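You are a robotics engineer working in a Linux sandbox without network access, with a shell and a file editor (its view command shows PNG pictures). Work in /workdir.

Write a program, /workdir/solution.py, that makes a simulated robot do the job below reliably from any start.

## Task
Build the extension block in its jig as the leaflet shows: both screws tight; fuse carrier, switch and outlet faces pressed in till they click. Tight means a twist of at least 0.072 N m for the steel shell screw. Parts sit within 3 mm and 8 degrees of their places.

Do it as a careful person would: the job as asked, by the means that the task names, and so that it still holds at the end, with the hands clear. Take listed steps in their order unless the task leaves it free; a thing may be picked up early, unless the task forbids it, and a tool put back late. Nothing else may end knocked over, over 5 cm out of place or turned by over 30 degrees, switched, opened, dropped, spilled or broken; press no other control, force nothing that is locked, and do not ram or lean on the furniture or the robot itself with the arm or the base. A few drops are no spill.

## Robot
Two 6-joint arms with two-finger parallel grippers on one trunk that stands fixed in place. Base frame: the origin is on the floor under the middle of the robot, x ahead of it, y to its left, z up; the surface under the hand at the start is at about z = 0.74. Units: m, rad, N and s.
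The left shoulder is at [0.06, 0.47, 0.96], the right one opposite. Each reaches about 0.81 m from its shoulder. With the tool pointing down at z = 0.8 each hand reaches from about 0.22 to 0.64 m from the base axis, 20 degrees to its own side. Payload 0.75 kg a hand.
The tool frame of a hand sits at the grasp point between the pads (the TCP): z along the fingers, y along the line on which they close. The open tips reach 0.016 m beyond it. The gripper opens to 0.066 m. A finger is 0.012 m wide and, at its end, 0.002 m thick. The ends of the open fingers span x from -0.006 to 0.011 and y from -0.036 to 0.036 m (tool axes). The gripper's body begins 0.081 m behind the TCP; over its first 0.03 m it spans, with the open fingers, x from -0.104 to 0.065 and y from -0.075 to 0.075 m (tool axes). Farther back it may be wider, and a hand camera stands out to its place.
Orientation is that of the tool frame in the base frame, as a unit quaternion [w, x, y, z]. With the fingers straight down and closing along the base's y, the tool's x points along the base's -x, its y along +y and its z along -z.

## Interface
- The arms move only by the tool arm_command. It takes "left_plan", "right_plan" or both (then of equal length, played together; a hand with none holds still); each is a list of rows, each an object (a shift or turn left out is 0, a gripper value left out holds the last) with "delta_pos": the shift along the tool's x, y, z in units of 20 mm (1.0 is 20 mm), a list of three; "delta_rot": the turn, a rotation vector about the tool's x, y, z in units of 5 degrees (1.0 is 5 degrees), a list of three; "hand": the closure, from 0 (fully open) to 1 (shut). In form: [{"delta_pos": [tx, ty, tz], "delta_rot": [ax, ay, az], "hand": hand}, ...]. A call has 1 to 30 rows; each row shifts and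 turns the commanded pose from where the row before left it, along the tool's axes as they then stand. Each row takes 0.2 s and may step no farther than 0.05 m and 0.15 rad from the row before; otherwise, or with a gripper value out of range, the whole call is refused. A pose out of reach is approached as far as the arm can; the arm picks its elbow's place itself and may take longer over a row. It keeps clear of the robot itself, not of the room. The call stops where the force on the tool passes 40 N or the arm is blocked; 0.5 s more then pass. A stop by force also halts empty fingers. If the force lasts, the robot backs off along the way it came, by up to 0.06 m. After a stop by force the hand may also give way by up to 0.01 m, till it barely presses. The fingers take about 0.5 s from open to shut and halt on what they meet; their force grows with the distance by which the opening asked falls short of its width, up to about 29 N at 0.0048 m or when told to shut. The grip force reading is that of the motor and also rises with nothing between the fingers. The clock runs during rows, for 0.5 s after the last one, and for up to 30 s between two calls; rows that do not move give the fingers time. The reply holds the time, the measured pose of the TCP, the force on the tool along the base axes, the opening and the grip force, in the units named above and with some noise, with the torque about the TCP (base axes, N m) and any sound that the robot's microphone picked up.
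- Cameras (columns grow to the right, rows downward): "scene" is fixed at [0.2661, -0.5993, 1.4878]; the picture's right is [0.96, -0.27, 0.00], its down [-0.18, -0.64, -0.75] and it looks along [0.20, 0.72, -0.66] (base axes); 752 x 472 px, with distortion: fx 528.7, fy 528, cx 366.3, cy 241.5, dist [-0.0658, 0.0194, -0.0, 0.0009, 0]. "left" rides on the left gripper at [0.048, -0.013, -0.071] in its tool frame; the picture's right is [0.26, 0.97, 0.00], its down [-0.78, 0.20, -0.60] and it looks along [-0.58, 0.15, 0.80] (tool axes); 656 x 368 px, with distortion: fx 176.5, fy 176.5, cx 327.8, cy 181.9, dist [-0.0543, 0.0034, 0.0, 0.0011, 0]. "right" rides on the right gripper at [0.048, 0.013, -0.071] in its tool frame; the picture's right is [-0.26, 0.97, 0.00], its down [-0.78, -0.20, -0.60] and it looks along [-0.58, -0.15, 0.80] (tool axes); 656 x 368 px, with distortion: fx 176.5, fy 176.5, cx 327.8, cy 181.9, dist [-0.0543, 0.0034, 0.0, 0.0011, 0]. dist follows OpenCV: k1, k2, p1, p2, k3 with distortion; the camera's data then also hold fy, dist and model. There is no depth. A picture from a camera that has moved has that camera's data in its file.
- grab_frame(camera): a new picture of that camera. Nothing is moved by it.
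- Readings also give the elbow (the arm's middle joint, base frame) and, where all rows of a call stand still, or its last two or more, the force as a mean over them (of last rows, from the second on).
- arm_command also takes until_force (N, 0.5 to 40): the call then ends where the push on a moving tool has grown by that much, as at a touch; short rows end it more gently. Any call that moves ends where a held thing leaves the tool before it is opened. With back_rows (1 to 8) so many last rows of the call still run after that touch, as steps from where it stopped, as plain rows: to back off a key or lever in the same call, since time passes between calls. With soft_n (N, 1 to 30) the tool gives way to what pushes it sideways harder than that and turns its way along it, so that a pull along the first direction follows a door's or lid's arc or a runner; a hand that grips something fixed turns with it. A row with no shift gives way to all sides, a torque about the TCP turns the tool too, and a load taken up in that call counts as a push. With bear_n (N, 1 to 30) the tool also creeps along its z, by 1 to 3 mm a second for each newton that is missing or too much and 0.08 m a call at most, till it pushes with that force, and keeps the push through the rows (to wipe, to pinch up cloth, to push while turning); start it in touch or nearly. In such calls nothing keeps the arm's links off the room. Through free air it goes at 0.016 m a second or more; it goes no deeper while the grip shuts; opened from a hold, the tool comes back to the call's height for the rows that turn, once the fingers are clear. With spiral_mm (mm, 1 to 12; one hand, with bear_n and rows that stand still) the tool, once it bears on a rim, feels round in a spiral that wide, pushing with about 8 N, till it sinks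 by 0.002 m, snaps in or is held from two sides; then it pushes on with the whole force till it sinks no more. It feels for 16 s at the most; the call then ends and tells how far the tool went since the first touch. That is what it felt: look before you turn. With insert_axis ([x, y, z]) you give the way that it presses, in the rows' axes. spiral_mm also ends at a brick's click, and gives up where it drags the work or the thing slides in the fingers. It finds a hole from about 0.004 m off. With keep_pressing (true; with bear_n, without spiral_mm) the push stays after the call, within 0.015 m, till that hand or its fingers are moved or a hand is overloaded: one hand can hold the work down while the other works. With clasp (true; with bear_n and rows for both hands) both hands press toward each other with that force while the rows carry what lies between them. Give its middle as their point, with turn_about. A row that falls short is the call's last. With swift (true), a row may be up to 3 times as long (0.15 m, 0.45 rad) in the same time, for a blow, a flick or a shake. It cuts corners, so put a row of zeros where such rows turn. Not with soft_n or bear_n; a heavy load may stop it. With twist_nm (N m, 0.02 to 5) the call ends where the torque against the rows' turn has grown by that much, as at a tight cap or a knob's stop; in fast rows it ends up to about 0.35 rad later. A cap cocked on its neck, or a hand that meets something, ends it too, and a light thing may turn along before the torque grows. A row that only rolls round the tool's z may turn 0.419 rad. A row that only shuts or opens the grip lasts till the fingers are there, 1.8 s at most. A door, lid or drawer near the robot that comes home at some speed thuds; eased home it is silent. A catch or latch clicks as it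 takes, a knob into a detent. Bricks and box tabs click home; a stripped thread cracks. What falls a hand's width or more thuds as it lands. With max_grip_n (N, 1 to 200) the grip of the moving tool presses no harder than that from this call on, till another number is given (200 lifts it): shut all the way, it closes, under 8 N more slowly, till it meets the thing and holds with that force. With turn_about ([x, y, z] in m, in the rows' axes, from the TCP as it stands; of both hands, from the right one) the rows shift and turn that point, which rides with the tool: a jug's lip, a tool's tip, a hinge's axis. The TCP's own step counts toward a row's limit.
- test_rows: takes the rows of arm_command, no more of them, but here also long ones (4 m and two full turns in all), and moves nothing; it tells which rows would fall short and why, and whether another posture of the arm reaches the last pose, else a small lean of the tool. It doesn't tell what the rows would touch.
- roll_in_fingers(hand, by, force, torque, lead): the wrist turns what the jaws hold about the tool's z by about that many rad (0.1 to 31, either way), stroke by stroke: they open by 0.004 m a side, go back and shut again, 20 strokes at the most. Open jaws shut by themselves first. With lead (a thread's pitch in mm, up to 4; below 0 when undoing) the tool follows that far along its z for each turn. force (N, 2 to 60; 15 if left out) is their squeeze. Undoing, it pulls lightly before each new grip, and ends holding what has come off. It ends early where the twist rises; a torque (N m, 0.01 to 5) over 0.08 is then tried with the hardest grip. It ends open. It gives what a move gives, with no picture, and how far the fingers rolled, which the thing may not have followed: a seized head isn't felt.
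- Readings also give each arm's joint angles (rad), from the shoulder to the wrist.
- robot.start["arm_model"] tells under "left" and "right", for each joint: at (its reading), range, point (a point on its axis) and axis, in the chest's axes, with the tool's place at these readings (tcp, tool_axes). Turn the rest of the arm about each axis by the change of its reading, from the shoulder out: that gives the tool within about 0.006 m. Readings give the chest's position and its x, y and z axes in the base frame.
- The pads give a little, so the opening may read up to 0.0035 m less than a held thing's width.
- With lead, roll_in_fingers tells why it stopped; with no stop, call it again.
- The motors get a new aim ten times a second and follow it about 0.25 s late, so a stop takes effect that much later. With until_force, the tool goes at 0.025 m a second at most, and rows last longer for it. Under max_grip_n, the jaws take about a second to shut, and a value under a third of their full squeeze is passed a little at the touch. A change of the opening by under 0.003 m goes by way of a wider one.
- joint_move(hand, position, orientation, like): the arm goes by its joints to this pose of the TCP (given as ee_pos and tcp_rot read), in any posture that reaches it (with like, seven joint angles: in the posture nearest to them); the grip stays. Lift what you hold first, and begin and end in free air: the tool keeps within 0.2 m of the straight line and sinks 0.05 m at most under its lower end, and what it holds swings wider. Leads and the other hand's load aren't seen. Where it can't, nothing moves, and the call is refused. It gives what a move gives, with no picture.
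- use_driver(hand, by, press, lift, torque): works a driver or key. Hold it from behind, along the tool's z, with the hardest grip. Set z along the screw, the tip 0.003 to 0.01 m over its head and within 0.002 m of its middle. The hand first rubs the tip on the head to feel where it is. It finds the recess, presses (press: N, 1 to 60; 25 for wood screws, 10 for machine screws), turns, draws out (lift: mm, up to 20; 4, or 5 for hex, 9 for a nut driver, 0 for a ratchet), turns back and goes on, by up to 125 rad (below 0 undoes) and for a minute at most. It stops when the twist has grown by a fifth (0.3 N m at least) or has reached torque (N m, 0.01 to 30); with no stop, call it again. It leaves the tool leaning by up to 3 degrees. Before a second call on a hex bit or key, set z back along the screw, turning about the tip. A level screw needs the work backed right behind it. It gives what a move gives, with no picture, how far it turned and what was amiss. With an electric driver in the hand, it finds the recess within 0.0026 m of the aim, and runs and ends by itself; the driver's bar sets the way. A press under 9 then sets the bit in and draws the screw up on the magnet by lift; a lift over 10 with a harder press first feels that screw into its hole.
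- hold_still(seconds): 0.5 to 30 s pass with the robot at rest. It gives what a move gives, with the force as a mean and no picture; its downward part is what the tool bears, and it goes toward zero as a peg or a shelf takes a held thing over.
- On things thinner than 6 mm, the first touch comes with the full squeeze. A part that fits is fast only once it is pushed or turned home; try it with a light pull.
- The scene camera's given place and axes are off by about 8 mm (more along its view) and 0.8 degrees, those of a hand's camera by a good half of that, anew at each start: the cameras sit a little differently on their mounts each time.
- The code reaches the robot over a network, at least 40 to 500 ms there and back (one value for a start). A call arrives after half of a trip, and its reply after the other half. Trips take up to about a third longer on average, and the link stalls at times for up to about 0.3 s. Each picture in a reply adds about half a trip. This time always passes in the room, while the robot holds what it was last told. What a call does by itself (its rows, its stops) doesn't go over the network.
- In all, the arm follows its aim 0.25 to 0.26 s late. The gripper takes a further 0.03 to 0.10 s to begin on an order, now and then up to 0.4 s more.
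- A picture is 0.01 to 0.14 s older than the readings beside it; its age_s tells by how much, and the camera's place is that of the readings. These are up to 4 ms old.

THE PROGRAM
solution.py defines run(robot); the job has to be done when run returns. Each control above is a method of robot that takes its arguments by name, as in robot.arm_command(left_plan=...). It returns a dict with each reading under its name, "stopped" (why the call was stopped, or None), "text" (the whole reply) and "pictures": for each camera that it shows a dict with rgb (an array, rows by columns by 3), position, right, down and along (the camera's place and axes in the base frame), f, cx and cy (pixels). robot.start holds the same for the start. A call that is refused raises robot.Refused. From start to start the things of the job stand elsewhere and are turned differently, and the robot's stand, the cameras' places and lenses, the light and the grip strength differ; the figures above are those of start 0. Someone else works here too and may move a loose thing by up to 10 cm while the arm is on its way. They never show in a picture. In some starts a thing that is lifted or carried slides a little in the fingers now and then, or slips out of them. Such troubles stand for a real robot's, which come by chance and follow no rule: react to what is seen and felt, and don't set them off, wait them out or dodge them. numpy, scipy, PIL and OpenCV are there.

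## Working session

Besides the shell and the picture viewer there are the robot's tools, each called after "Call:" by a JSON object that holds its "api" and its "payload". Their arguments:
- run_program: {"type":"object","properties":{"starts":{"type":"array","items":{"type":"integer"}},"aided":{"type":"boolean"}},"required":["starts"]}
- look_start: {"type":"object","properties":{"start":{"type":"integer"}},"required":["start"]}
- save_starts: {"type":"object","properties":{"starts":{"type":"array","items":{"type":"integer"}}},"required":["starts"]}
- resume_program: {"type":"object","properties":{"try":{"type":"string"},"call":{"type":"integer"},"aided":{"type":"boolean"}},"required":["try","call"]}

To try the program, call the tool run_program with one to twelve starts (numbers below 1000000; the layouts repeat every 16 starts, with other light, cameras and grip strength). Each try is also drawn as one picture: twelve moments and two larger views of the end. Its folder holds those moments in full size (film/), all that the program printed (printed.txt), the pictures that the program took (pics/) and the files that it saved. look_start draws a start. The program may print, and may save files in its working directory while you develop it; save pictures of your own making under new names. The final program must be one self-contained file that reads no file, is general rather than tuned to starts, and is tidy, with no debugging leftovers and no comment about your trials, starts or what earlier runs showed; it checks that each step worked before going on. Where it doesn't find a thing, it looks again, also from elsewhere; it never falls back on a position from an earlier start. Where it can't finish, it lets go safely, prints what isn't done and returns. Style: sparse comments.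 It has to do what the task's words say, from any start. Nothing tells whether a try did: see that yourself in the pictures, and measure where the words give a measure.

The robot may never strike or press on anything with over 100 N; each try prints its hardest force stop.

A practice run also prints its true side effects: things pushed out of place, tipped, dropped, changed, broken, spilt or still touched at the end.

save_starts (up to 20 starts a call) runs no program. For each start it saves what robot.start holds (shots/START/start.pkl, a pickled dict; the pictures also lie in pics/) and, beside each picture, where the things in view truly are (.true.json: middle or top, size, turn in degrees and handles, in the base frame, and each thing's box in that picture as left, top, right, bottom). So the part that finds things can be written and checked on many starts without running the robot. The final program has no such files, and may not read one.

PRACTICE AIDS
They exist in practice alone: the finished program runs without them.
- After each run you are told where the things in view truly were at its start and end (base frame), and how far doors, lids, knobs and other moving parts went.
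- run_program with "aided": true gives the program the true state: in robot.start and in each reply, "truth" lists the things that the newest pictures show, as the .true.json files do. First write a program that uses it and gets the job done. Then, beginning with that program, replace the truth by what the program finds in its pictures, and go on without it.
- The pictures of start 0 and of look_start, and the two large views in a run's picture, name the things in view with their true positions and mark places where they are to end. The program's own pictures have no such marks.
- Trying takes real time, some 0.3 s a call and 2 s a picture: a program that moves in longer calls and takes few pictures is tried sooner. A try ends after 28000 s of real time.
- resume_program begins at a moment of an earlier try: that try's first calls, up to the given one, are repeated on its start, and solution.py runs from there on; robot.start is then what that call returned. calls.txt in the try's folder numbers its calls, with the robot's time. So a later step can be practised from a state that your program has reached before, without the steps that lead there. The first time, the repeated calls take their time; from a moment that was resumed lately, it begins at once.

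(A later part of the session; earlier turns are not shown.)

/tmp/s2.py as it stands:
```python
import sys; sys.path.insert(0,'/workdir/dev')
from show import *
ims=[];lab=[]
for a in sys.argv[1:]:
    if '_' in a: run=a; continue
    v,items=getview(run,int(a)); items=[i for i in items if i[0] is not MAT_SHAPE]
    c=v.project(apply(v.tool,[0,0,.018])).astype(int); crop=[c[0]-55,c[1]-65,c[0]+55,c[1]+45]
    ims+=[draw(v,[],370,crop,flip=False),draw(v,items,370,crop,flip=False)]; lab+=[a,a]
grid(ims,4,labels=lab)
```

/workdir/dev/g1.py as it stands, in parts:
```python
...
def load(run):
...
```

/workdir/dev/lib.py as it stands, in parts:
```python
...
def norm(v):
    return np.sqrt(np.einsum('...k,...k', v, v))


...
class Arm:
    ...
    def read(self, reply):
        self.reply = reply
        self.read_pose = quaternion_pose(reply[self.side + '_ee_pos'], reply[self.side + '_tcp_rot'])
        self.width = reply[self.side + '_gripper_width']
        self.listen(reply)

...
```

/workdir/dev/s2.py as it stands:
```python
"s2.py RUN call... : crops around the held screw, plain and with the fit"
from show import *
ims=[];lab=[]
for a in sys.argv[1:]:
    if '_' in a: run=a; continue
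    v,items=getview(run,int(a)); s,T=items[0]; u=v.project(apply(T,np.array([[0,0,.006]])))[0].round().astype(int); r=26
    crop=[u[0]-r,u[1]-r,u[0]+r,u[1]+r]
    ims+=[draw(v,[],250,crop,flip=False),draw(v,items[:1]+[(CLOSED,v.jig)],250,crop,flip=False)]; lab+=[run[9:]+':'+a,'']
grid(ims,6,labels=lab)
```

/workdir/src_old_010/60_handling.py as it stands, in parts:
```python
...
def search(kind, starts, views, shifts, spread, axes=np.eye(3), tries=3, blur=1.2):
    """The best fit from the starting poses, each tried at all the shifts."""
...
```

View /workdir/v/a.png

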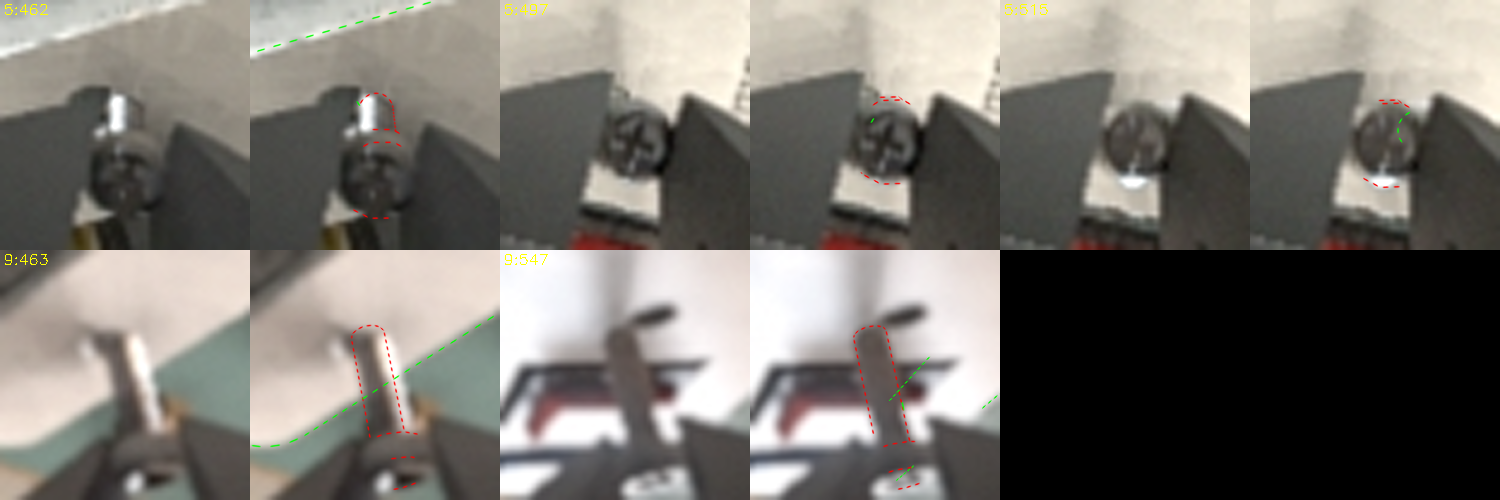

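```bash
cd /workdir/runs; for r in 014_start5 015_start5 016_start5 018_start5 019_start14 019_start7; do echo $r $(grep -h "held screw" $r/log.txt | sed -E 's/^\[([0-9]+).*/\1/'); done; grep -h "held screw" 018_start5/log.txt 016_start5/log.txt | cut -c1-130; ls 018_start5/dbg | tr '\n' ' '; cat ../dev/dbg.py
```

```text
014_start5
015_start5
016_start5 418 480
018_start5 95 170
019_start14
019_start7
[95 1326s c14]   held screw 0.52 [-2.5  0.1  0.8 -0.  -2.9 -0. ] err [ 1.  1. -0.] tilt 4/1 yaw -90/110.0
[170 1463s c19]   held screw 0.4 [-0.9 -0.1  0.9 -0.   0.3  0. ] err [-1.  2. -0.] tilt 1/2 yaw -90/104.0
[418 2125s c42]   held screw 0.64 [-2.   0.2 -0.1 -0.  -3.2  0. ] err [ 1.  1. -0.] tilt 4/6 yaw 60/-102.0
[480 2250s c46]   held screw 0.39 [ 0.1  0.1 -2.1 -0.   2.9  0. ] err [-2.  1. -0.] tilt 4/0 yaw -90/108.0
0006_look.pkl 0006_refit.pkl 0010_look.pkl 0010_refit.pkl 0019_held.pkl 0019_look.pkl 0037_done.pkl 0037_look.pkl 0039_find.pkl 0039_look.pkl 0041_find.pkl 0041_look.pkl 0043_find.pkl 0043_look.pkl 0045_find.pkl 0045_look.pkl 0047_find.pkl 0047_look.pkl 0049_find.pkl 0049_look.pkl 0053_look.pkl 0053_refit.pkl 0063_look.pkl 0076_look.pkl 0076_refit.pkl 0086_look.pkl 0095_held.pkl 0095_look.pkl 0120_done.pkl 0120_look.pkl 0124_look.pkl 0124_refit.pkl 0135_look.pkl 0150_look.pkl 0150_refit.pkl 0160_look.pkl 0170_held.pkl 0170_look.pkl 0178_done.pkl 0178_look.pkl 0183_look.pkl 0183_screw.pkl 0221_screw.pkl 0304_screw.pkl 0314_look.pkl 0314_tight.pkl 0319_look.pkl 0319_screw.pkl 0349_screw.pkl 0400_screw.pkl 0455_screw.pkl 0538_screw.pkl 0548_look.pkl 0548_tight.pkl 0553_look.pkl 0553_refit.pkl 0557_look.pkl 0557_refit.pkl 0562_look.pkl 0562_refit.pkl 0566_look.pkl 0566_refit.pkl 0575_look.pkl 0585_held.pkl 0585_look.pkl 0592_done.pkl 0592_look.pkl 0598_look.pkl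 0598_refit.pkl 0607_look.pkl 0621_look.pkl 0621_refit.pkl 0630_look.pkl 0641_held.pkl 0641_look.pkl 0647_done.pkl 0647_look.pkl import os; os.environ.setdefault('OMP_NUM_THREADS','1')
from lib import *
import pickle, json, glob, time, sys
np.set_printoptions(precision=3,suppress=True,linewidth=200)
def shot(s): return pickle.load(open(f'/workdir/shots/{s}/start.pkl','rb'))
def draw(v,items,size=400,crop=None,pad=14,flip=True,mask=False):
    pts=[]
    for M,T in items:
        e=M.edges(T,v)
        if len(e.points): pts.append((v.project(apply(T,e.points-e.spans*.22)),v.project(apply(T,e.points+e.spans*.22))))
    h,w=v.rgb.shape[:2]
    if crop is None:
        if pts: a=np.vstack([q[0] for q in pts]); crop=[int(max(0,a[:,0].min()-pad)),int(max(0,a[:,1].min()-pad)),int(min(w,a[:,0].max()+pad)),int(min(h,a[:,1].max()+pad))]
        else: crop=[0,0,w,h]
    im=v.rgb[...,::-1].copy()
    if mask: im[cv2.morphologyEx((v.range==0).astype(np.uint8),cv2.MORPH_GRADIENT,np.ones((2,2),np.uint8))>0]=(255,0,255)
    im=im[crop[1]:crop[3],crop[0]:crop[2]]; sc=size/max(im.shape[:2])
    im=(255*np.clip(im/np.percentile(im,99.7),0,1)**0.8).astype(np.uint8)
    im=cv2.resize(im,None,fx=sc,fy=sc,interpolation=cv2.INTER_CUBIC)
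    for k,(A,B) in enumerate(pts):
        for a,b in zip(A,B):
            f=lambda u:tuple((((u-crop[:2]+.5)*sc-.5)*16).round().astype(int).tolist())
            cv2.line(im,f(a),f(b),[(0,0,255),(0,255,0),(255,128,0),(0,255,255),(255,0,255)][k%5],1,cv2.LINE_AA,4)
    return im[::-1,::-1].copy() if flip else im
def grid(ims,cols,out='/workdir/v/a.png',labels=None):
    h=max(i.shape[0] for i in ims); w=max(i.shape[1] for i in ims); rows=(len(ims)+cols-1)//cols
    W=np.zeros((rows*h,cols*w,3),np.uint8)
    for k,i in enumerate(ims):
        W[k//cols*h:k//cols*h+i.shape[0],k%cols*w:k%cols*w+i.shape[1]]=i
        if labels is not None: cv2.putText(W,str(labels[k]),(k%cols*w+3,k//cols*h+14),0,0.5,(0,255,255),1)
    cv2.imwrite(out,W)
```

```bash
cd /workdir/runs; for s in 0 9 10 11; do echo "== $s"; awk '/pick screw/{p=1} /straddle|pick outlet/{p=0} p' 020_start$s/log.txt | grep -E "pick screw|peck|held|landed|IN |TROUBLE|SEATED" | sed -E 's/ miss \[[^]]*\] -?[0-9.]+//; s/ [0-9]+s c[0-9]+//' | cut -c1-110 | head -42; done
```

```text
== 0
[204] pick screw right cost 0.33 0.03 tilt 7.46 q [ 0.794  0.638  1.648  0.152  0.912 -2.062]
[326]   held contact strip 0.62 [-0.8  0.1  0.   0.1  0.2 -0.2] err [-0. -0.  1.] tilt 0/0 yaw -90/90.0
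[328]    peck [2.5, 0.0, 11.0, 0.0] -> [2.2, 0.6, 8.3, 0.3] true z 7 c [4, 1, 7] t 0
[329]    peck [2.5, 0.0, 9.0, 0.0] -> [2.0, -0.6, 6.2, -0.2] true z 5 c [3, -1, 5] t 0
[330]    peck [2.5, 0.0, 7.0, 0.0] -> [1.8, 0.8, 7.4, -0.2] true z 6 c [3, 1, 6] t 0
[336]    landed [1.8, 0.4, -1.5, 0.0] true z -6 c [4, 1, -3] t 4
[340] IN contact strip [-3.4, -1.1, -5.2, 0.0] true z -6 c [-2, -1, -7] t 0
[345] SEATED contact strip true [-38.  10.  12.] yaw 180 tilt 0 z [3, 22] False
[371]   held contact strip 0.66 [-1.5  0.4 -0.1  0.1 -0.4  0. ] err [ 0.  0. -1.] tilt 1/1 yaw -90/-90.0
[373]    peck [2.5, 0.0, 11.0, 0.0] -> [2.3, 0.2, 8.7, -0.1] true z 9 c [3, 1, 9] t 1
[374]    peck [2.5, 0.0, 9.0, 0.0] -> [3.4, -1.1, 7.0, 0.1] true z 7 c [5, -2, 7] t 1
[375]    peck [2.5, 0.0, 7.0, 0.0] -> [2.6, -0.3, 6.0, -0.2] true z 6 c [4, 1, 6] t 1
[384]    landed [3.2, 1.0, -3.6, -0.1] true z -6 c [4, -1, -3] t 4
[392] IN contact strip [-3.2, 1.3, -7.5, -0.1] true z -6 c [-2, 1, -7] t 0
[397] SEATED contact strip true [-38.  -9.  12.] yaw 0 tilt 0 z [3, 22] False
[469]    peck [1.6, 2.0, 11.0, 0.0] -> [2.1, 3.1, 8.6, 0.2] true z 8 c [2, 3, 10] t 1
[470]    peck [1.6, 2.0, 9.0, 0.0] -> [0.7, 2.7, 6.5, -0.0] true z 6 c [0, 2, 8] t 1
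[471]    peck [1.6, 2.0, 7.0, 0.0] -> [2.6, 0.5, 7.3, 0.2] true z 7 c [2, 0, 8] t 1
[476]    landed [2.2, 0.5, -0.0, 0.2] true z 0 c [2, 0, 1] t 1
[477]   held switch 0.91 [-0.8  0.3 -0.8  0.  -3.2  0. ] err [-0.  0. -0.] tilt 3/1 yaw 90/-90.0
[478]    peck [0.5, -0.3, -4.0, 0.0] -> [-0.5, -0.1, -4.5, -0.2] true z -6 c [0, 0, -4] t 3
[478] IN switch [-0.5, -0.1, -4.5, -0.2] true z -6 c [0, 0, -4] t 3
[482] SEATED switch true [56. -0. 19.] yaw -1 tilt 0 z [3, 35] True
[499]    peck [1.6, 2.0, 11.0, 0.0] -> [-1.6, -0.8, 5.2, -0.1] true z 4 c [-1, -1, 5] t 1
[500]    peck [1.6, 2.0, 9.0, 0.0] -> [3.3, 3.1, 5.6, -0.1] true z 5 c [4, 3, 5] t 0
[501]    peck [1.6, 2.0, 7.0, 0.0] -> [1.7, 2.4, 7.0, 0.2] true z 6 c [2, 2, 6] t 0
[505]    landed [1.0, 1.3, -0.1, 0.1] true z -1 c [1, 1, -1] t 1
[506]   held fuse carrier 1.26 [ 0.1 -0.  -0.2  0.   0.4  0. ] err [ 0. -0.  0.] tilt 0/1 yaw -90/-90.0
[507]    peck [0.4, 0.3, -4.0, 0.0] -> [-0.1, 0.0, -4.8, -0.1] true z -6 c [0, 0, -6] t 1
[507] IN fuse carrier [-0.1, 0.0, -4.8, -0.1] true z -6 c [0, 0, -6] t 1
[511] SEATED fuse carrier true [28. -0. 18.] yaw 0 tilt 0 z [3, 33] True
[551]    peck [-2.6, 0.0, 11.0, 0.0] -> [-2.7, -0.2, 7.9, -0.2] true z 7 c [-4, 0, 8] t 1
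[552]    peck [-2.6, 0.0, 9.0, 0.0] -> [-0.8, -1.7, 3.7, 0.0] true z 3 c [-2, -1, 3] t 1
[553]    peck [-2.6, 0.0, 7.0, 0.0] -> [-2.2, -1.5, 5.5, 0.3] true z 5 c [-3, -1, 5] t 1
[558]    landed [-3.6, 0.1, 0.9, 0.3] true z 1 c [-4, 1, 1] t 1
[559]   held cord sleeve 0.9 [ 0.2  0.2  0.6  0.   0.1 -0. ] err [-1.  1. -1.] tilt 1/1 yaw -90/-89.0
[560]    peck [-0.4, 0.3, -4.0, -0.0] -> [-1.4, 1.4, 0.5, -0.1] true z 1 c [-1, 2, 1] t 1
[561]    peck [-0.4, 0.3, -4.0, -0.0] -> [0.3, -1.3, -3.9, 0.0] true z -4 c [0, 0, -4] t 1
[561] IN cord sleeve [0.3, -1.3, -3.9, 0.0] true z -4 c [0, 0, -4] t 1
[566] SEATED cord sleeve true [106.  -0.  13.] yaw 0 tilt 0 z [3, 23] False
[585]   held upper shell 0.93 [-0.2  0.   2.4  0.1 -0.3  0.1] err [ 0. -1.  0.] tilt 0/0 yaw -90/-90.0
[587]    peck [1.6, 2.0, 11.0, 0.0] -> [1.0, 1.3, 7.7, -0.2] true z 6 c [0, 2, 7] t 1
== 9
[438] pick screw right cost 3.32 1.06 tilt 37.45 q [ 0.931  0.989  1.044 -0.6    1.43   2.163]
[455]    peck [0.0, 3.5, 11.0, 0.0] -> [-0.2, 3.9, 10.9, -0.1] true z 11 c [1, 5, 11] t 2
[456]    peck [0.0, 3.5, 9.0, 0.0] -> [-1.2, 6.1, 2.4, 0.5] true z 2 c [0, 7, 2] t 2
[457]    peck [0.0, 3.5, 7.0, 0.0] -> [0.3, 0.6, 10.4, -0.7] true z 10 c [0, 2, 10] t 2
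[462]    landed [0.7, 1.2, -0.2, -0.4] true z 0 c [2, 3, 0] t 2
[463]   held screw 0.33 [ 1.4  0.  -1.2 -0.  -0.1  0. ] err [ 1. -2. -0.] tilt 1/2 yaw 120/-69.0
[464]    peck [0.3, -0.4, -4.0, -0.0] -> [1.9, -1.8, -0.0, 0.4] true z 0 c [3, -2, 0] t 2
[465]    peck [0.3, -0.4, -4.0, 0.0] -> [0.7, -1.3, 0.1, 0.1] true z 0 c [3, -1, 0] t 2
[466]    peck [0.2, -0.3, -4.0, -0.0] -> [-0.4, 1.1, -2.5, -0.1] true z -3 c [1, 0, -2] t 2
[470] IN screw [-0.9, 0.1, -11.1, 0.3] true z -11 c [1, 1, -11] t 0
[475] SEATED screw true [-100.   -0.   29.] yaw 21 tilt 0 z [19, 39] False
[476] pick screw right cost 7.52 0.82 tilt 16.03 q [ 0.519  0.919  1.161 -0.297  0.934 -1.96 ]
[507] pick screw right cost 3.72 1.38 tilt 36.46 q [0.844 0.853 1.389 0.806 0.941 1.257]
[512] TROUBLE the screw is not where it was
[521] pick screw right cost 3.55 1.2 tilt 36.48 q [0.846 0.843 1.408 0.819 0.916 1.27 ]
[538]    peck [0.0, 3.5, 11.0, 0.0] -> [0.9, 6.3, 11.0, -0.2] true z 12 c [-1, 6, 12] t 3
[539]    peck [0.0, 3.5, 9.0, 0.0] -> [-0.0, 1.2, 7.0, -0.0] true z 8 c [-2, 1, 8] t 3
[540]    peck [0.0, 3.5, 7.0, 0.0] -> [0.2, 3.7, 7.9, -0.1] true z 9 c [-2, 3, 9] t 3
[546]    landed [-0.5, 4.6, -1.3, -0.1] true z 0 c [-2, 5, 0] t 3
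[547]   held screw 0.48 [-2.   0.3  1.1  0.   0.1 -0. ] err [ 0.  0. -0.] tilt 1/3 yaw -60/-76.0
[548]    peck [-0.0, 0.5, -4.0, -0.0] -> [-0.2, -0.7, -5.0, 0.0] true z -5 c [0, 0, -5] t 3
[549] IN screw [-0.2, -1.6, -11.0, 0.0] true z -11 c [0, 0, -11] t 0
[554] SEATED screw true [79. -0. 29.] yaw 14 tilt 0 z [19, 39] False
== 10
[145] pick screw left cost 0.23 0.0 tilt 0.06 q [-0.801  0.865  1.141 -0.     1.137  1.598]
[185]   held upper shell 1.13 [-0.3  1.  -1.2  0.2  0.7 -0.6] err [ 0. -1.  1.] tilt 1/1 yaw -89/-90.0
[648] pick screw left cost 0.0 0.0 tilt 0.0 q [-0.83   0.411  2.026  0.     0.704 -2.408]
[665]    peck [0.0, 3.5, 11.0, 0.0] -> [0.6, 2.9, 9.5, -0.2] true z 9 c [0, 1, 9] t 2
[666]    peck [0.0, 3.5, 9.0, 0.0] -> [-0.7, 2.6, 6.9, 0.2] true z 6 c [-1, 1, 7] t 2
[667]    peck [0.0, 3.5, 7.0, 0.0] -> [0.1, 3.6, 6.4, -0.1] true z 6 c [0, 2, 6] t 2
[672]    landed [1.1, 4.3, 0.6, -0.1] true z 0 c [1, 3, 0] t 2
[673]   held screw 0.28 [ 3.7  0.2  0.2 -0.   3.   0. ] err [ 2. -2. -0.] tilt 3/1 yaw -90/-156.0
[674]    peck [0.3, 0.4, -4.0, -0.0] -> [2.0, 2.3, -0.9, -0.1] true z -1 c [-3, 1, 0] t 8
[675]    peck [0.3, 0.4, -4.0, -0.0] -> [-0.2, -0.2, -0.8, 0.1] true z -1 c [-5, -2, 0] t 11
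[676]    peck [0.5, 0.4, -4.0, -0.1] -> [0.3, -0.2, -0.7, -0.1] true z -1 c [-5, -2, 0] t 12
[677]    peck [0.3, 0.6, -4.0, -0.1] -> [-0.3, 0.5, -0.8, -0.1] true z -1 c [-5, -1, 0] t 13
[678]    peck [0.7, 0.6, -4.0, 0.1] -> [1.5, 0.4, -0.9, 0.5] true z -1 c [-4, -1, 0] t 13
[679]    peck [0.6, 0.6, -4.0, -0.1] -> [-0.0, -0.2, -0.8, -0.4] true z -1 c [-5, -2, 0] t 14
[680]    peck [0.6, 0.6, -4.0, 0.2] -> [0.3, 1.1, -0.9, 0.2] true z -1 c [-5, -1, 0] t 14
[681]    peck [0.7, 0.5, -4.0, 0.1] -> [2.1, 0.8, -1.0, 0.1] true z -1 c [-3, -1, 0] t 14
[682]    peck [0.7, 0.6, -4.0, 0.1] -> [0.6, 1.5, -0.9, 0.3] true z -1 c [-5, 0, 0] t 14
[683]    peck [0.0, -4.6, 11.0, 0.0] -> [0.5, -5.0, 11.0, 0.0] true z 11 c [-5, -7, 12] t 14
[684]    peck [0.0, -4.6, 9.0, 0.0] -> [1.5, -4.5, 9.6, -0.0] true z 10 c [-4, -6, 10] t 13
[685]    peck [0.0, -4.6, 7.0, 0.0] -> [-0.2, -4.1, 6.7, 0.1] true z 7 c [-6, -6, 8] t 14
[691]    landed [-0.1, -4.6, -1.0, 0.1] true z -1 c [-6, -6, 0] t 15
[692]   held screw 0.35 [-0.2 -0.1 -0.8  0.   3.2 -0. ] err [ 2. -4. -0.] tilt 5/15 yaw -90/-156.0
[693]    peck [0.6, 0.4, -4.0, 0.0] -> [0.8, -0.8, -0.5, 0.1] true z -1 c [-5, -2, 0] t 22
[694]    peck [0.5, 0.5, -4.0, -0.0] -> [0.9, -1.0, -1.0, -0.2] true z -2 c [-5, -2, -1] t 27
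[695]    peck [0.5, 0.5, -4.0, -0.2] -> [0.3, 0.1, -1.5, -0.3] true z -2 c [-6, -1, -1] t 29
[698]    peck [0.6, 0.6, -4.0, 0.1] -> [-0.2, 2.2, -3.0, 0.3] true z -4 c [-8, 1, -2] t 32
[701]    peck [0.6, 0.6, -4.0, 0.0] -> [-0.3, 1.4, -3.9, 0.1] true z -5 c [-8, 0, -3] t 31
[705]    peck [0.8, 0.6, -4.0, -0.1] -> [-0.1, -0.2, -3.9, -0.1] true z -4 c [-8, -1, -3] t 32
[709]    peck [0.8, 0.6, -4.0, 0.0] -> [1.3, 1.8, -3.2, 0.3] true z -3 c [-7, 1, -2] t 36
[713]    peck [0.9, 0.6, -4.0, 0.2] -> [1.2, 0.7, -3.2, 0.1] true z -4 c [-7, 0, -2] t 36
[715] IN screw [-2.8, 1.1, -9.8, -0.2] true z -10 c [-11, 0, -9] t 37
[720] SEATED screw true [-127.   -4.    7.] yaw -77 tilt 104 z [-1, 15] False
[734] TROUBLE the screw is not in its seat
[812] pick screw left cost 0.41 0.14 tilt 14.99 q [-1.123  1.018  0.867  0.224  1.096  2.185]
[830]    peck [0.0, 3.5, 11.0, 0.0] -> [-0.0, 3.2, 9.0, 0.1] true z 7 c [0, 2, 7] t 1
[831]    peck [0.0, 3.5, 9.0, 0.0] -> [-0.4, 2.2, 6.4, 0.0] true z 5 c [-1, 1, 5] t 1
[832]    peck [0.0, 3.5, 7.0, 0.0] -> [0.6, 4.0, 7.3, -0.1] true z 6 c [0, 2, 6] t 1
[837]    landed [0.7, 4.3, 1.5, 0.1] true z 0 c [1, 2, 0] t 1
[838]   held screw 0.4 [2.  0.1 2.1 0.  2.8 0. ] err [ 1. -1. -0.] tilt 3/1 yaw -90/132.0
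[839]    peck [0.3, 0.4, -4.0, 0.0] -> [1.8, 1.0, 0.1, 0.1] true z 0 c [-1, 1, 0] t 2
[840]    peck [0.3, 0.4, -4.0, -0.0] -> [-0.4, 0.9, 0.0, 0.1] true z 0 c [-3, 1, 0] t 3
[841]    peck [0.4, 0.3, -4.0, -0.1] -> [-0.2, -0.0, -0.1, 0.1] true z 0 c [-3, 0, 0] t 3
== 11
[617] pick screw right cost 7.23 0.42 tilt 16.03 q [ 0.572  1.068  0.855 -0.23   1.03  -2.256]
```

```bash
cd /workdir/dev; python3 s2.py 016_start5 418 480 018_start5 95 170 2>&1 | tail -3
```

```text
(no output)
```

View /workdir/v/a.png

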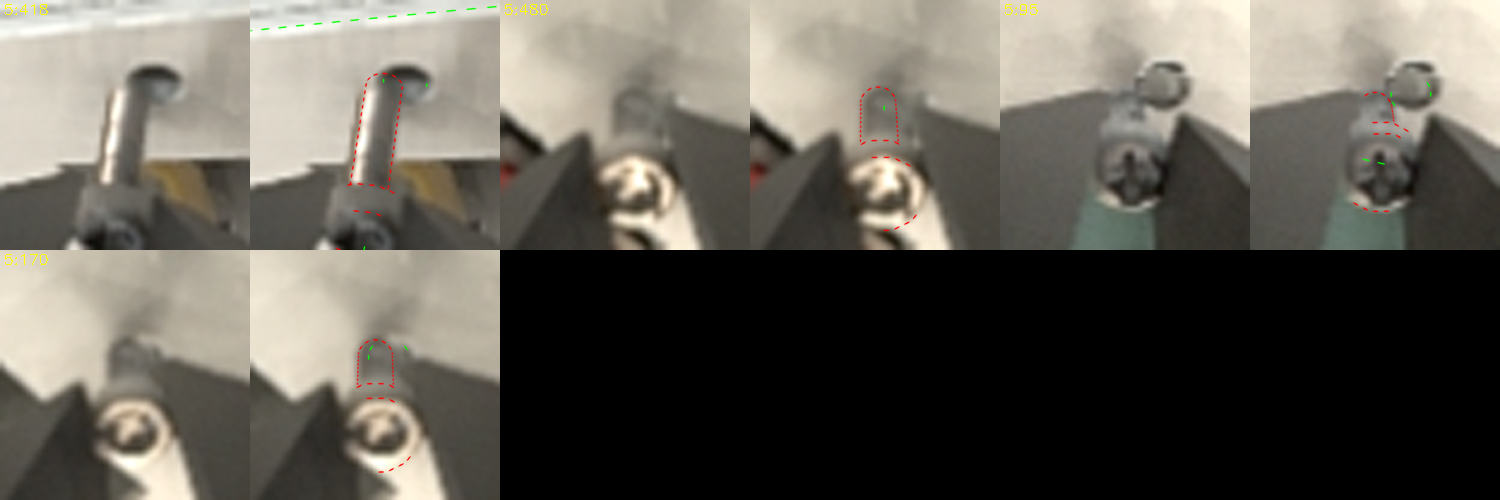

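```bash
cd /workdir/runs; cat 020_start*/log.txt 019_start*/log.txt | grep -o "heard:.*" | cut -c1-100 | sort | uniq -c | sort -rn | head -20; cat 020_start*/log.txt | grep ">>" | grep -v heard | sed -E 's/^[^>]*>> //; s/[0-9.]+/N/g' | cut -c1-150 | sort | uniq -c | sort -rn | head -12; cat 020_start*/log.txt | grep TROUBLE | cut -d] -f2 | sort | uniq -c | sort -rn | head -30
```

```text
     36 heard: snap
     10 heard: pop
      1 heard: thud, thud, thud stops so far: 1, the hardest at 40 N
      1 heard: snap stops so far: 2, the hardest at 40 N
      1 heard: pop stops so far: 2, the hardest at 40 N
      1 heard: pop stops so far: 1, the hardest at 40 N stopped in row 8 (left hand): the force on the tool 
   2436 arm_command  stops so far: N, the hardest at N N
    118 joint_move  stops so far: N, the hardest at N N
      9 arm_command stopped in row N (left hand): the torque grew by the amount asked; the commanded pose is now the measured one stopped in row N (left hand)
      7 arm_command stopped in row N (right hand): the torque grew by the amount asked; the commanded pose is now the measured one stopped in row N (right han
      3 arm_command stopped in row N (left hand): the force on the tool passed its limit at N N (the readings are from after the stop); the commanded pose is 
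      2 arm_command stopped in row N (right hand): the force on the tool passed its limit at N N (the readings are from after the stop); the commanded pose is
      1 arm_command stopped in row N (right hand): the held thing left the tool; the commanded pose is now the measured one stopped in row N (right hand): the
      1 arm_command stopped in row N (left hand): the held thing left the tool; the commanded pose is now the measured one stopped in row N (left hand): the h
     11  TROUBLE the outlet face is not where it was
      9  TROUBLE no way to grip the upper shell
      8  TROUBLE no way to grip the contact strip
      5  TROUBLE the board could not be taken hold of
      4  TROUBLE the upper shell found no rim
      4  TROUBLE the planned grip does not suit the upper shell
      4  TROUBLE the cord sleeve does not go in
      3  TROUBLE the screw is not where it was
      3  TROUBLE the fuse carrier does not go in
      2  TROUBLE the switch is not where it was
      2  TROUBLE the planned grip does not suit the fuse carrier
      2  TROUBLE the outlet face is not held as it should be
      2  TROUBLE the outlet face found no rim
      2  TROUBLE the cord sleeve is not held as it should be
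      1  TROUBLE the upper shell is not where it was
      1  TROUBLE the switch is not held as it should be
      1  TROUBLE the switch does not go in
      1  TROUBLE the switch does not click
      1  TROUBLE the screw is not tight
      1  TROUBLE the screw is not in its seat
      1  TROUBLE the screw is not held as it should be
      1  TROUBLE the planned grip does not suit the switch
      1  TROUBLE the outlet face does not go in
      1  TROUBLE the fuse carrier is not held as it should be
      1  TROUBLE the fuse carrier found no rim
      1  TROUBLE the contact strip is not in its seat
      1  TROUBLE the contact strip is not held as it should be
```

```bash
cd /workdir/runs; for s in 0 5 9 10 11 2 3 14; do echo "== $s: $(grep -E "TROUBLE|SKIPPED|END" 020_start$s/log.txt | sed -E 's/ [0-9]+s c[0-9]+//; s/TROUBLE (the )?//' | cut -c1-48 | head -14 | tr '\n' ';')"; done; grep -B1 -h "is not where it was" 020_start{0,5,9,10,11,2}/log.txt | grep refit | cut -c1-150 | head -20
```

```text
== 0: [1079] outlet face is not where it was;[1244] END 0 [ 0.5 -2.4  0.   0.   0.  -9.1];
== 5: [316] planned grip does not suit the fuse carrie;[1042] END 0 [-0.6  1.   0.   0.   0.  -6.9];
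== 9: [339] planned grip does not suit the fuse carrie;[512] screw is not where it was;[949] outlet face is not where it was;[1095] END 0 [ 2.1 -0.3  0.   0.   0.  -3.2];
== 10: [133] cord sleeve is not held as it should be;[557] cord sleeve is not held as it should be;[609] upper shell is not where it was;[734] screw is not in its seat;[855] SKIPPED fit screw Skip() ;[875] screw is not where it was;[944] screw is not where it was;[1033] SKIPPED tighten screw StopIteration() Tra;[1193] screw is not tight;[1440] outlet face is not where it was;[1594] END 2 [-1.3 -4.3  0.   0.   0.  -8.6];
== 11: [45] outlet face is not where it was;[272] contact strip is not held as it should be;[481] planned grip does not suit the upper shell;[486] planned grip does not suit the upper shell;[492] planned grip does not suit the upper shell;[544] no way to grip the upper shell;[553] no way to grip the upper shell;[564] planned grip does not suit the upper shell;[584] no way to grip the upper shell;[590] no way to grip the upper shell;[596] SKIPPED fit upper shell Trouble('the upper;[726] END 8 [ 0.   0.3  0.   0.   0.  -8.7];
== 2: [135] screw is not held as it should be;[411] switch does not click;[438] switch is not held as it should be;[498] switch is not where it was;[561] SKIPPED fit switch Skip() ;[647] fuse carrier does not go in;[745] fuse carrier does not go in;[764] SKIPPED fit fuse carrier Skip() ;[844] cord sleeve does not go in;[942] cord sleeve does not go in;[968] SKIPPED fit cord sleeve Skip() ;[1014] upper shell found no rim;[1041] no way to grip the upper shell;[1047] no way to grip the upper shell;
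== 3: [83] outlet face is not where it was;[115] fuse carrier is not held as it should be;[311] contact strip is not in its seat;[378] no way to grip the contact strip;[392] no way to grip the contact strip;[399] no way to grip the contact strip;[448] no way to grip the contact strip;[467] no way to grip the contact strip;[480] no way to grip the contact strip;[506] no way to grip the contact strip;[527] no way to grip the contact strip;[560] SKIPPED fit contact strip Trouble('the con;[564] planned grip does not suit the switch;[571] switch is not where it was;
== 14: [865] outlet face does not go in;[883] outlet face is not where it was;[895] outlet face is not where it was;[953] outlet face is not held as it should be;[995] SKIPPED fit outlet face Skip() ;[1004] outlet face is not held as it should be;[1086] outlet face found no rim;[1105] outlet face is not where it was;[1193] outlet face found no rim;[1198] SKIPPED fit outlet face Skip() ;[1216] outlet face is not where it was;[1268] outlet face is not where it was;[1328] outlet face is not where it was;[1413] SKIPPED fit outlet face Skip() ;
[1079 2523s c252]   refit outlet face 0.67 0.23 0.46 [ 6.3  0.6  0.3 -1.7 -0.1  2.2] err [-12.  -0.   0.] tilt 0/0 yaw 90/89.0
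[512 1031s c146]   refit screw 0.59 0.26 0.47 [  0.1   0.5  -0.   -7.7  -7.8 -29.3] err [-0.  1.  1.] tilt 81/81 yaw 126/67.0
[949 2189s c163]   refit outlet face 0.67 0.25 0.44 [11.1 10.6 -0.1  0.1  0.5 45. ] err [-7. 10.  0.] tilt 0/0 yaw -142/34.0
[609 1417s c187]   refit upper shell 0.54 0.28 0.2 [ 3.  -4.5  0.1 -5.9  0.6 -7.9] err [-12.   2.  -0.] tilt 0/0 yaw -90/-89.0
[875 2046s c249]   refit screw 0.28 0.1 0.0 [-1.3 -4.1 -0.  -0.1 -0.  -2. ] err [2. 3. 7.] tilt 0/81 yaw -90/163.0
[944 2239s c272]   refit screw 0.46 0.18 0.16 [ 0.5 -0.4  0.   0.   0.1  0.6] err [ 2. -1.  7.] tilt 0/81 yaw 90/21.0
[1440 3626s c322]   refit outlet face 0.67 0.29 0.51 [ -2.8   1.4  -0.2   9.8 -21.2 -63.8] err [ 5. -3. 10.] tilt 41/0 yaw -94/86.0
[45 150s c72]   refit outlet face 0.13 0.01 0.0 [-0.2 -0.2 -0.   0.   0.   5.2] err [  2. -76.   0.] tilt 0/0 yaw -49/-48.0
[498 1066s c205]   refit switch 0.13 0.01 -0.01 [  12.4   -4.2    0.     0.     0.1 -173.6] err [256. 136. 752.] tilt 0/0 yaw 172/22.0
```

```bash
cd /workdir/runs; python3 - <<'E'
import re
for s in '020_start0 020_start5 020_start9 020_start10 020_start11 020_start2 020_start14 019_start7 019_start13'.split():
    L=open(s+'/log.txt').read().split('CHECKPOINT near')
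    if len(L)<2: continue
    out=[];new=False
    for l in L[1].split('\n'):
        if '] pick' in l: new=True
        m=re.search(r'refit ([a-z ]+) [-0-9.]+ [-0-9.]+ [-0-9.]+ \[ *([-0-9.]+) +([-0-9.]+)',l)
        if m and new: out.append(f'{m[1].split()[-1][:4]} {float(m[2]):.0f},{float(m[3]):.0f}'); new=False
    print(s[4:],' | '.join(out[:16]))
E
grep -E "^\[(1[23][0-9]|55[0-9]) " 020_start10/log.txt | grep -v look | cut -c1-160; grep -E "^\[(12[5-9]|13[0-5]) " 020_start2/log.txt | grep -v look | cut -c1-160
```

```text
start0 stri -1,-0 | stri -2,-0 | swit 0,-0 | swit -1,3 | swit -1,-0 | carr 4,-0 | slee -0,-0 | slee 1,-0 | shel 8,-4 | scre 2,1 | scre 0,-1 | face 12,1 | face 6,1 | face 0,0 | face -0,1 | face -0,-0
start5 stri -2,-0 | stri -2,-1 | swit 10,5 | carr 13,-1 | carr -0,-1 | carr 0,3 | slee -0,-0 | shel 11,2 | scre 1,-1 | scre 1,-0 | face 13,-0 | face 12,0 | face 0,0 | face 0,-0
start9 stri -0,-0 | stri -0,-0 | swit 13,2 | carr 9,-1 | carr -0,-2 | slee 5,3 | shel 13,-0 | scre 2,0 | scre -0,-1 | scre 0,0 | scre -0,-0 | face 11,-1 | face 11,-2 | face 11,11 | face -0,0
start10 stri -0,-0 | stri -2,-0 | swit 10,-0 | carr -0,0 | carr 0,0 | slee -0,0 | slee -1,0 | shel 3,-4 | shel 0,1 | scre -3,1 | scre 2,2 | scre -1,-4 | scre -0,-2 | scre -4,-6 | scre -0,-3 | scre -2,3
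start11 stri 0,-1 | stri -0,0 | stri -0,1 | swit 8,-5 | carr 10,-2 | slee 1,-0 | slee 1,2 | slee -2,-0 | shel 6,2 | shel 0,-0 | shel 0,-0 | shel 0,-0 | face -0,-0 | scre -0,-0
start2 stri 0,-0 | stri 0,-1 | swit 4,-1 | swit -0,-8 | swit 12,-4 | carr 10,3 | carr 0,1 | slee 1,0 | slee -0,-9 | slee 1,-5 | shel 10,0
start14 stri -1,0 | stri -1,-0 | swit 12,-3 | carr 6,-1 | slee 6,2 | shel 9,1 | scre 1,-0 | scre -1,0 | face 10,0 | face 7,-0 | face 7,8 | face 1,1 | face -2,-0 | face -0,0 | face 2,-2 | face -1,5
start7 stri 0,1 | stri 1,1 | stri 0,-0 | stri -0,1 | stri -2,-2
start13 stri 0,-1 | stri 0,-1 | stri 1,1 | stri -11,0 | stri -0,-0 | stri -10,-0 | stri -0,-1
[121 395s c132]    felt [-1.6 -1.4 -0.1 -0.1]
[121 395s c132] set down switch [240.  -15.   -0.2] [-0.6  0.  -0.9  4.2  1.8 -3.7] 0
[124 401s c132]    err [ 0.  0. -0.] tilt 0/0 yaw -90/91.0
[124 401s c133] pick cord sleeve right cost 3.03 2.17 tilt 29.99 q [ 0.938  1.157  0.653 -0.087  0.814  0.166]
[128 410s c134]   refit cord sleeve 0.82 0.35 0.5 [ -0.2  -0.3  -0.    0.7  -1.6 -39.3] err [-0. -1.  0.] tilt 0/0 yaw -46/-44.0
[132 418s c134]   at [ 0.7  0.3  3.6 -1.3 -3.5 -5.8]
[133 420s c134]   width 12.7 [ 0.5  1.1  7.3  3.  -3.9 -5.2]
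[133 420s c134] TROUBLE the cord sleeve is not held as it should be
[135 422s c134]    felt [1.5 0.4]
[552 1292s c178]   refit cord sleeve 1.06 0.48 0.67 [-0.5  0.1 -0.   0.2 -0.2 14.4] err [-0. -0. -0.] tilt 0/0 yaw -44/-45.0
[556 1301s c178]   at [  3.8  -4.2   8.  -14.   -6.1  -0.8]
[557 1302s c178]   width 0.1 [  5.5  -6.3   8.  -18.7  -5.9  -2.9]
[557 1302s c178] TROUBLE the cord sleeve is not held as it should be
[125 331s c116]    err [ 1.  1. -0.] tilt 0/0 yaw 60/60.0
[125 331s c116] pick screw right cost 2.0 1.28 tilt 22.5 q [ 0.532  1.155  0.649 -0.399  1.254  1.416]
[130 342s c117]   refit screw 0.88 0.28 0.61 [ 0.3 -0.   0.  -0.1  0.  -1. ] err [-1.  1. -1.] tilt 0/0 yaw 16/-73.0
[134 348s c117]   at [  3.8   2.7   5.5   9.9 -17.5   0.4]
[135 350s c117]   width 0.0 [  5.5   3.5   9.9  16.8 -25.5  -6.8]
[135 350s c117] TROUBLE the screw is not held as it should be
```

```bash
cd /workdir/runs; python3 -c "
import pickle; s=pickle.load(open('/workdir/shots/0/start.pkl','rb')); m=s['arm_model']['right']; print([j['range'] for j in (m['joints'] if 'joints' in m else m)])"; python3 - <<'E'
import re,glob,numpy as np
for f in sorted(glob.glob('0[12][09]_start*/log.txt')):
    if f[:3] not in('019','020'): continue
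    for l in open(f):
        if '] pick' in l: p=l
        m=re.search(r'\]   at \[ *([-0-9.]+) +([-0-9.]+) +([-0-9.]+)',l)
        if m:
            q=[float(x) for x in p.split('q [')[1].strip(' ]\n').split()]; e=np.array(m.groups(),float)
            if np.linalg.norm(e)>2.5 or q[1]>1.09: print(f[:11],l.split()[0],p.split('pick ')[1].split(' cost')[0],np.round(q,2),e)
E
grep -E "^\[(5[5-9][0-9]) " 020_start10/log.txt | grep -E "pick|at |width|find|refit" | cut -c1-150 | head -12
```

```text
020_start0/ [407 switch right [ 0.58  1.14  0.76 -0.52  1.39 -1.22] [ 0.5 -0.3  0.3]
020_start0/ [437 switch right [ 0.5   1.1   0.91  0.71  1.5  -2.15] [ 0.1 -1.  -1.4]
020_start10 [132 cord sleeve right [ 0.94  1.16  0.65 -0.09  0.81  0.17] [0.7 0.3 3.6]
020_start10 [472 fuse carrier right [ 0.52  1.1   0.84 -0.42  0.82 -2.29] [ 0.4 -0.2 -0.2]
020_start10 [556 cord sleeve left [-0.92  0.72  1.47 -0.    0.96 -1.71] [ 3.8 -4.2  8. ]
020_start10 [1455 outlet face left [-0.49  1.1   0.76  0.12  1.04 -0.46] [-1.4 -0.8 -0.8]
020_start11 [397 cord sleeve right [ 0.48  1.11  0.8  -0.33  0.97 -2.23] [-0.  -0.9 -2. ]
020_start11 [627 screw right [ 0.57  1.07  0.86 -0.23  1.03 -2.26] [-2.3 -0.3 -1.5]
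020_start14 [43 outlet face left [-1.03  0.82  1.3   0.    1.01  0.42] [-0.8  1.4 -2.1]
020_start14 [1249 outlet face left [-0.68  1.    0.92 -0.16  1.05 -0.14] [-2.7  1.2 -2.1]
020_start2/ [134 screw right [ 0.53  1.16  0.65 -0.4   1.25  1.42] [3.8 2.7 5.5]
020_start2/ [188 screw right [ 0.41  1.14  0.63 -0.02  1.24  0.16] [-0.8 -0.4 -2.1]
020_start2/ [437 switch left [-0.85  0.47  1.95  0.12  0.83  0.64] [ 1.4 -1.2  3.1]
020_start2/ [963 cord sleeve right [ 0.76  0.91  1.06  0.    1.17 -0.81] [-1.6 -0.5 -2.6]
020_start3/ [114 fuse carrier right [ 1.12  0.78  1.82 -1.5   0.83 -0.76] [-0.3  7.2 17.8]
020_start3/ [592 switch right [ 0.38  1.17  0.7  -0.55  1.17 -1.65] [-1.7 -0.9 -3.6]
020_start5/ [43 outlet face left [-1.21  1.12  0.76  0.4   1.15  1.77] [ 1.  -0.   2.5]
020_start5/ [348 fuse carrier right [ 0.96  0.88  1.15 -0.16  1.33 -0.58] [1.7 1.1 1.8]
020_start5/ [379 cord sleeve left [-0.62  1.13  0.65 -0.06  1.61 -0.24] [0.7 0.2 1. ]
020_start5/ [921 outlet face left [-0.33  1.13  0.79  0.42  0.84  2.26] [ 1.9 -1.5  2.9]
[552 1292s c178]   refit cord sleeve 1.06 0.48 0.67 [-0.5  0.1 -0.   0.2 -0.2 14.4] err [-0. -0. -0.] tilt 0/0 yaw -44/-45.0
[556 1301s c178]   at [  3.8  -4.2   8.  -14.   -6.1  -0.8]
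[557 1302s c178]   width 0.1 [  5.5  -6.3   8.  -18.7  -5.9  -2.9]
[567 1323s c184]   find cord sleeve (1.11, 0.58, 0.72) err [ 0.  0. -0.] tilt 21/21 yaw 52/51.0
[567 1323s c184] pick cord sleeve left cost 1.98 1.37 tilt 1.97 q [-0.911  0.691  1.475  0.041  0.971  1.296]
[571 1335s c185]   refit cord sleeve 1.16 0.62 0.75 [ -0.7   0.1   0.4 -30.3  24.9 -33.7] err [-0.  0. -0.] tilt 23/21 yaw 50/51.0
[575 1342s c185]   at [-1.1  0.8 -1.   4.6  2.   0.9]
[576 1344s c185]   width 16.7 [-2.1  1.1 -1.2  6.3  7.2 -5.5]Traceback (most recent call last):
  File "<string>", line 2, in <module>
    import pickle; s=pickle.load(open('/workdir/shots/0/start.pkl','rb')); m=s['arm_model']['right']; print([j['range'] for j in (m['joints'] if 'joints' in m else m)])
                                                                                                             ~^^^^^^^^^
TypeError: string indices must be integers, not 'str'
```

```bash
cd /workdir/runs; python3 -c "
import pickle; s=pickle.load(open('/workdir/shots/0/start.pkl','rb')); m=s['arm_model']['right']; print(m['range'])"; grep -E "^\[(54[6-9]|55[0-6]) " 020_start10/log.txt | cut -c1-170; grep -E "^\[(29[0-9]|30[0-2]) " 020_start3/log.txt | grep -v ">>" | cut -c1-150; grep -E "pick contact" 020_start3/log.txt | head -2;  grep -E "^\[(39[0-9]) " 020_start14/log.txt | grep -v ">>" | cut -c1-150;
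```

```text
[[-3.05433, 3.05433], [-1.81514, 1.22173], [0.0, 0.0], [0.03491, 3.10669], [-3.05433, 3.05433], [-1.8326, 2.19911], [-3.05433, 3.05433]]
[548 1286s c177] SEATED fuse carrier true [28. -0. 18.] yaw 180 tilt 0 z [3, 33] True
[548 1286s c177] CHECKPOINT fuse carrier
[548 1286s c177] plan cord sleeve 2.91
[548 1286s c178]   rest 1.37 0.61
[548 1286s c178] pick cord sleeve left cost 1.37 0.4 tilt 0.12 q [-0.925  0.717  1.467 -0.002  0.959 -1.712]
[552 1292s c178]    look 0.58 722 [ 0.9  0.   0.1 -1.5  4.6  4.2]
[552 1292s c178]   refit cord sleeve 1.06 0.48 0.67 [-0.5  0.1 -0.   0.2 -0.2 14.4] err [-0. -0. -0.] tilt 0/0 yaw -44/-45.0
[556 1301s c178]   at [  3.8  -4.2   8.  -14.   -6.1  -0.8]
[293 635s c141]    felt [-2.1 -1.6 -1.2 -0.5 -0.8  0. ]
[294 636s c141]    landed [-1.0, -3.2, 0.9, 0.3] true z -0 c [-1, -5, 0] t 1
[296 639s c141]    edge [1.1, -5.6, -4.8, 0.4] true z -6 c [1, -7, -6] t 1
[296 639s c141] IN contact strip [1.1, -5.6, -4.8, 0.4] true z -6 c [1, -7, -6] t 1
[297 641s c141]    press 2 [1.2, -5.7, -5.4, 0.4] true z -6 c [1, -7, -7] t 1 False
[298 642s c141]    press 4 [-0.3, -6.6, -5.6, 0.2] true z -6 c [0, -8, -7] t 0 False
[301 646s c141] SEATED contact strip true [-38.  20.  12.] yaw 0 tilt 27 z [2, 21] False
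[302 646s c141]    look 0.48 408 [-0.4  0.6 -0.   0.  -4.6  0.1]
[302 646s c141] DONE contact strip true [-38.  20.  12.] yaw 0 tilt 27 z [2, 21] 0.09 0.21 -0.35 [ 1.3  0.8  0.1 -2.3  3.7  1.6]
[269 598s c139] pick contact strip left cost 0.77 0.5 tilt 14.97 q [-0.649  0.599  1.711 -0.323  0.695  1.146]
[317 701s c155] pick contact strip left cost 1.59 0.75 tilt 7.45 q [-0.728  0.818  1.247  0.107  1.163  0.784]
[395 788s c88]    felt [-0.3 -2.4 -2.1 -2.6 -1.6 -0.4 -0.5]
[396 790s c88]    landed [1.2, 1.5, -4.9, 0.3] true z -5 c [1, 1, -5] t 0
[397 790s c88]    look 0.72 168 [ 0.1  0.2  0.1 -0.3  0.6 -1.2]
[397 790s c88]   held upper shell 0.62 [-0.3  0.7 -4.7 -0.   0.9 -0.1] err [ 0. -0.  5.] tilt 1/0 yaw -90/-90.0
[397 790s c88]   on rim [1.4, 2.3, -0.1, 0.3] true z -5 c [1, 1, -5] t 0
[398 793s c88]    peck [0.4, 0.3, -4.0, 0.0] -> [-0.7, 0.9, -0.2, -0.1] miss [-1.9, 0.5, -1.9, 0.2] -873.9 true z -5 c [0, 0, -5] t 1
[399 795s c88]    peck [0.4, 0.3, -4.0, 0.0] -> [-0.3, 0.7, -0.2, 0.1] miss [-2.4, 0.8, -1.9, 0.3] -873.64 true z -5 c [-1, 0, -5] t 0
```

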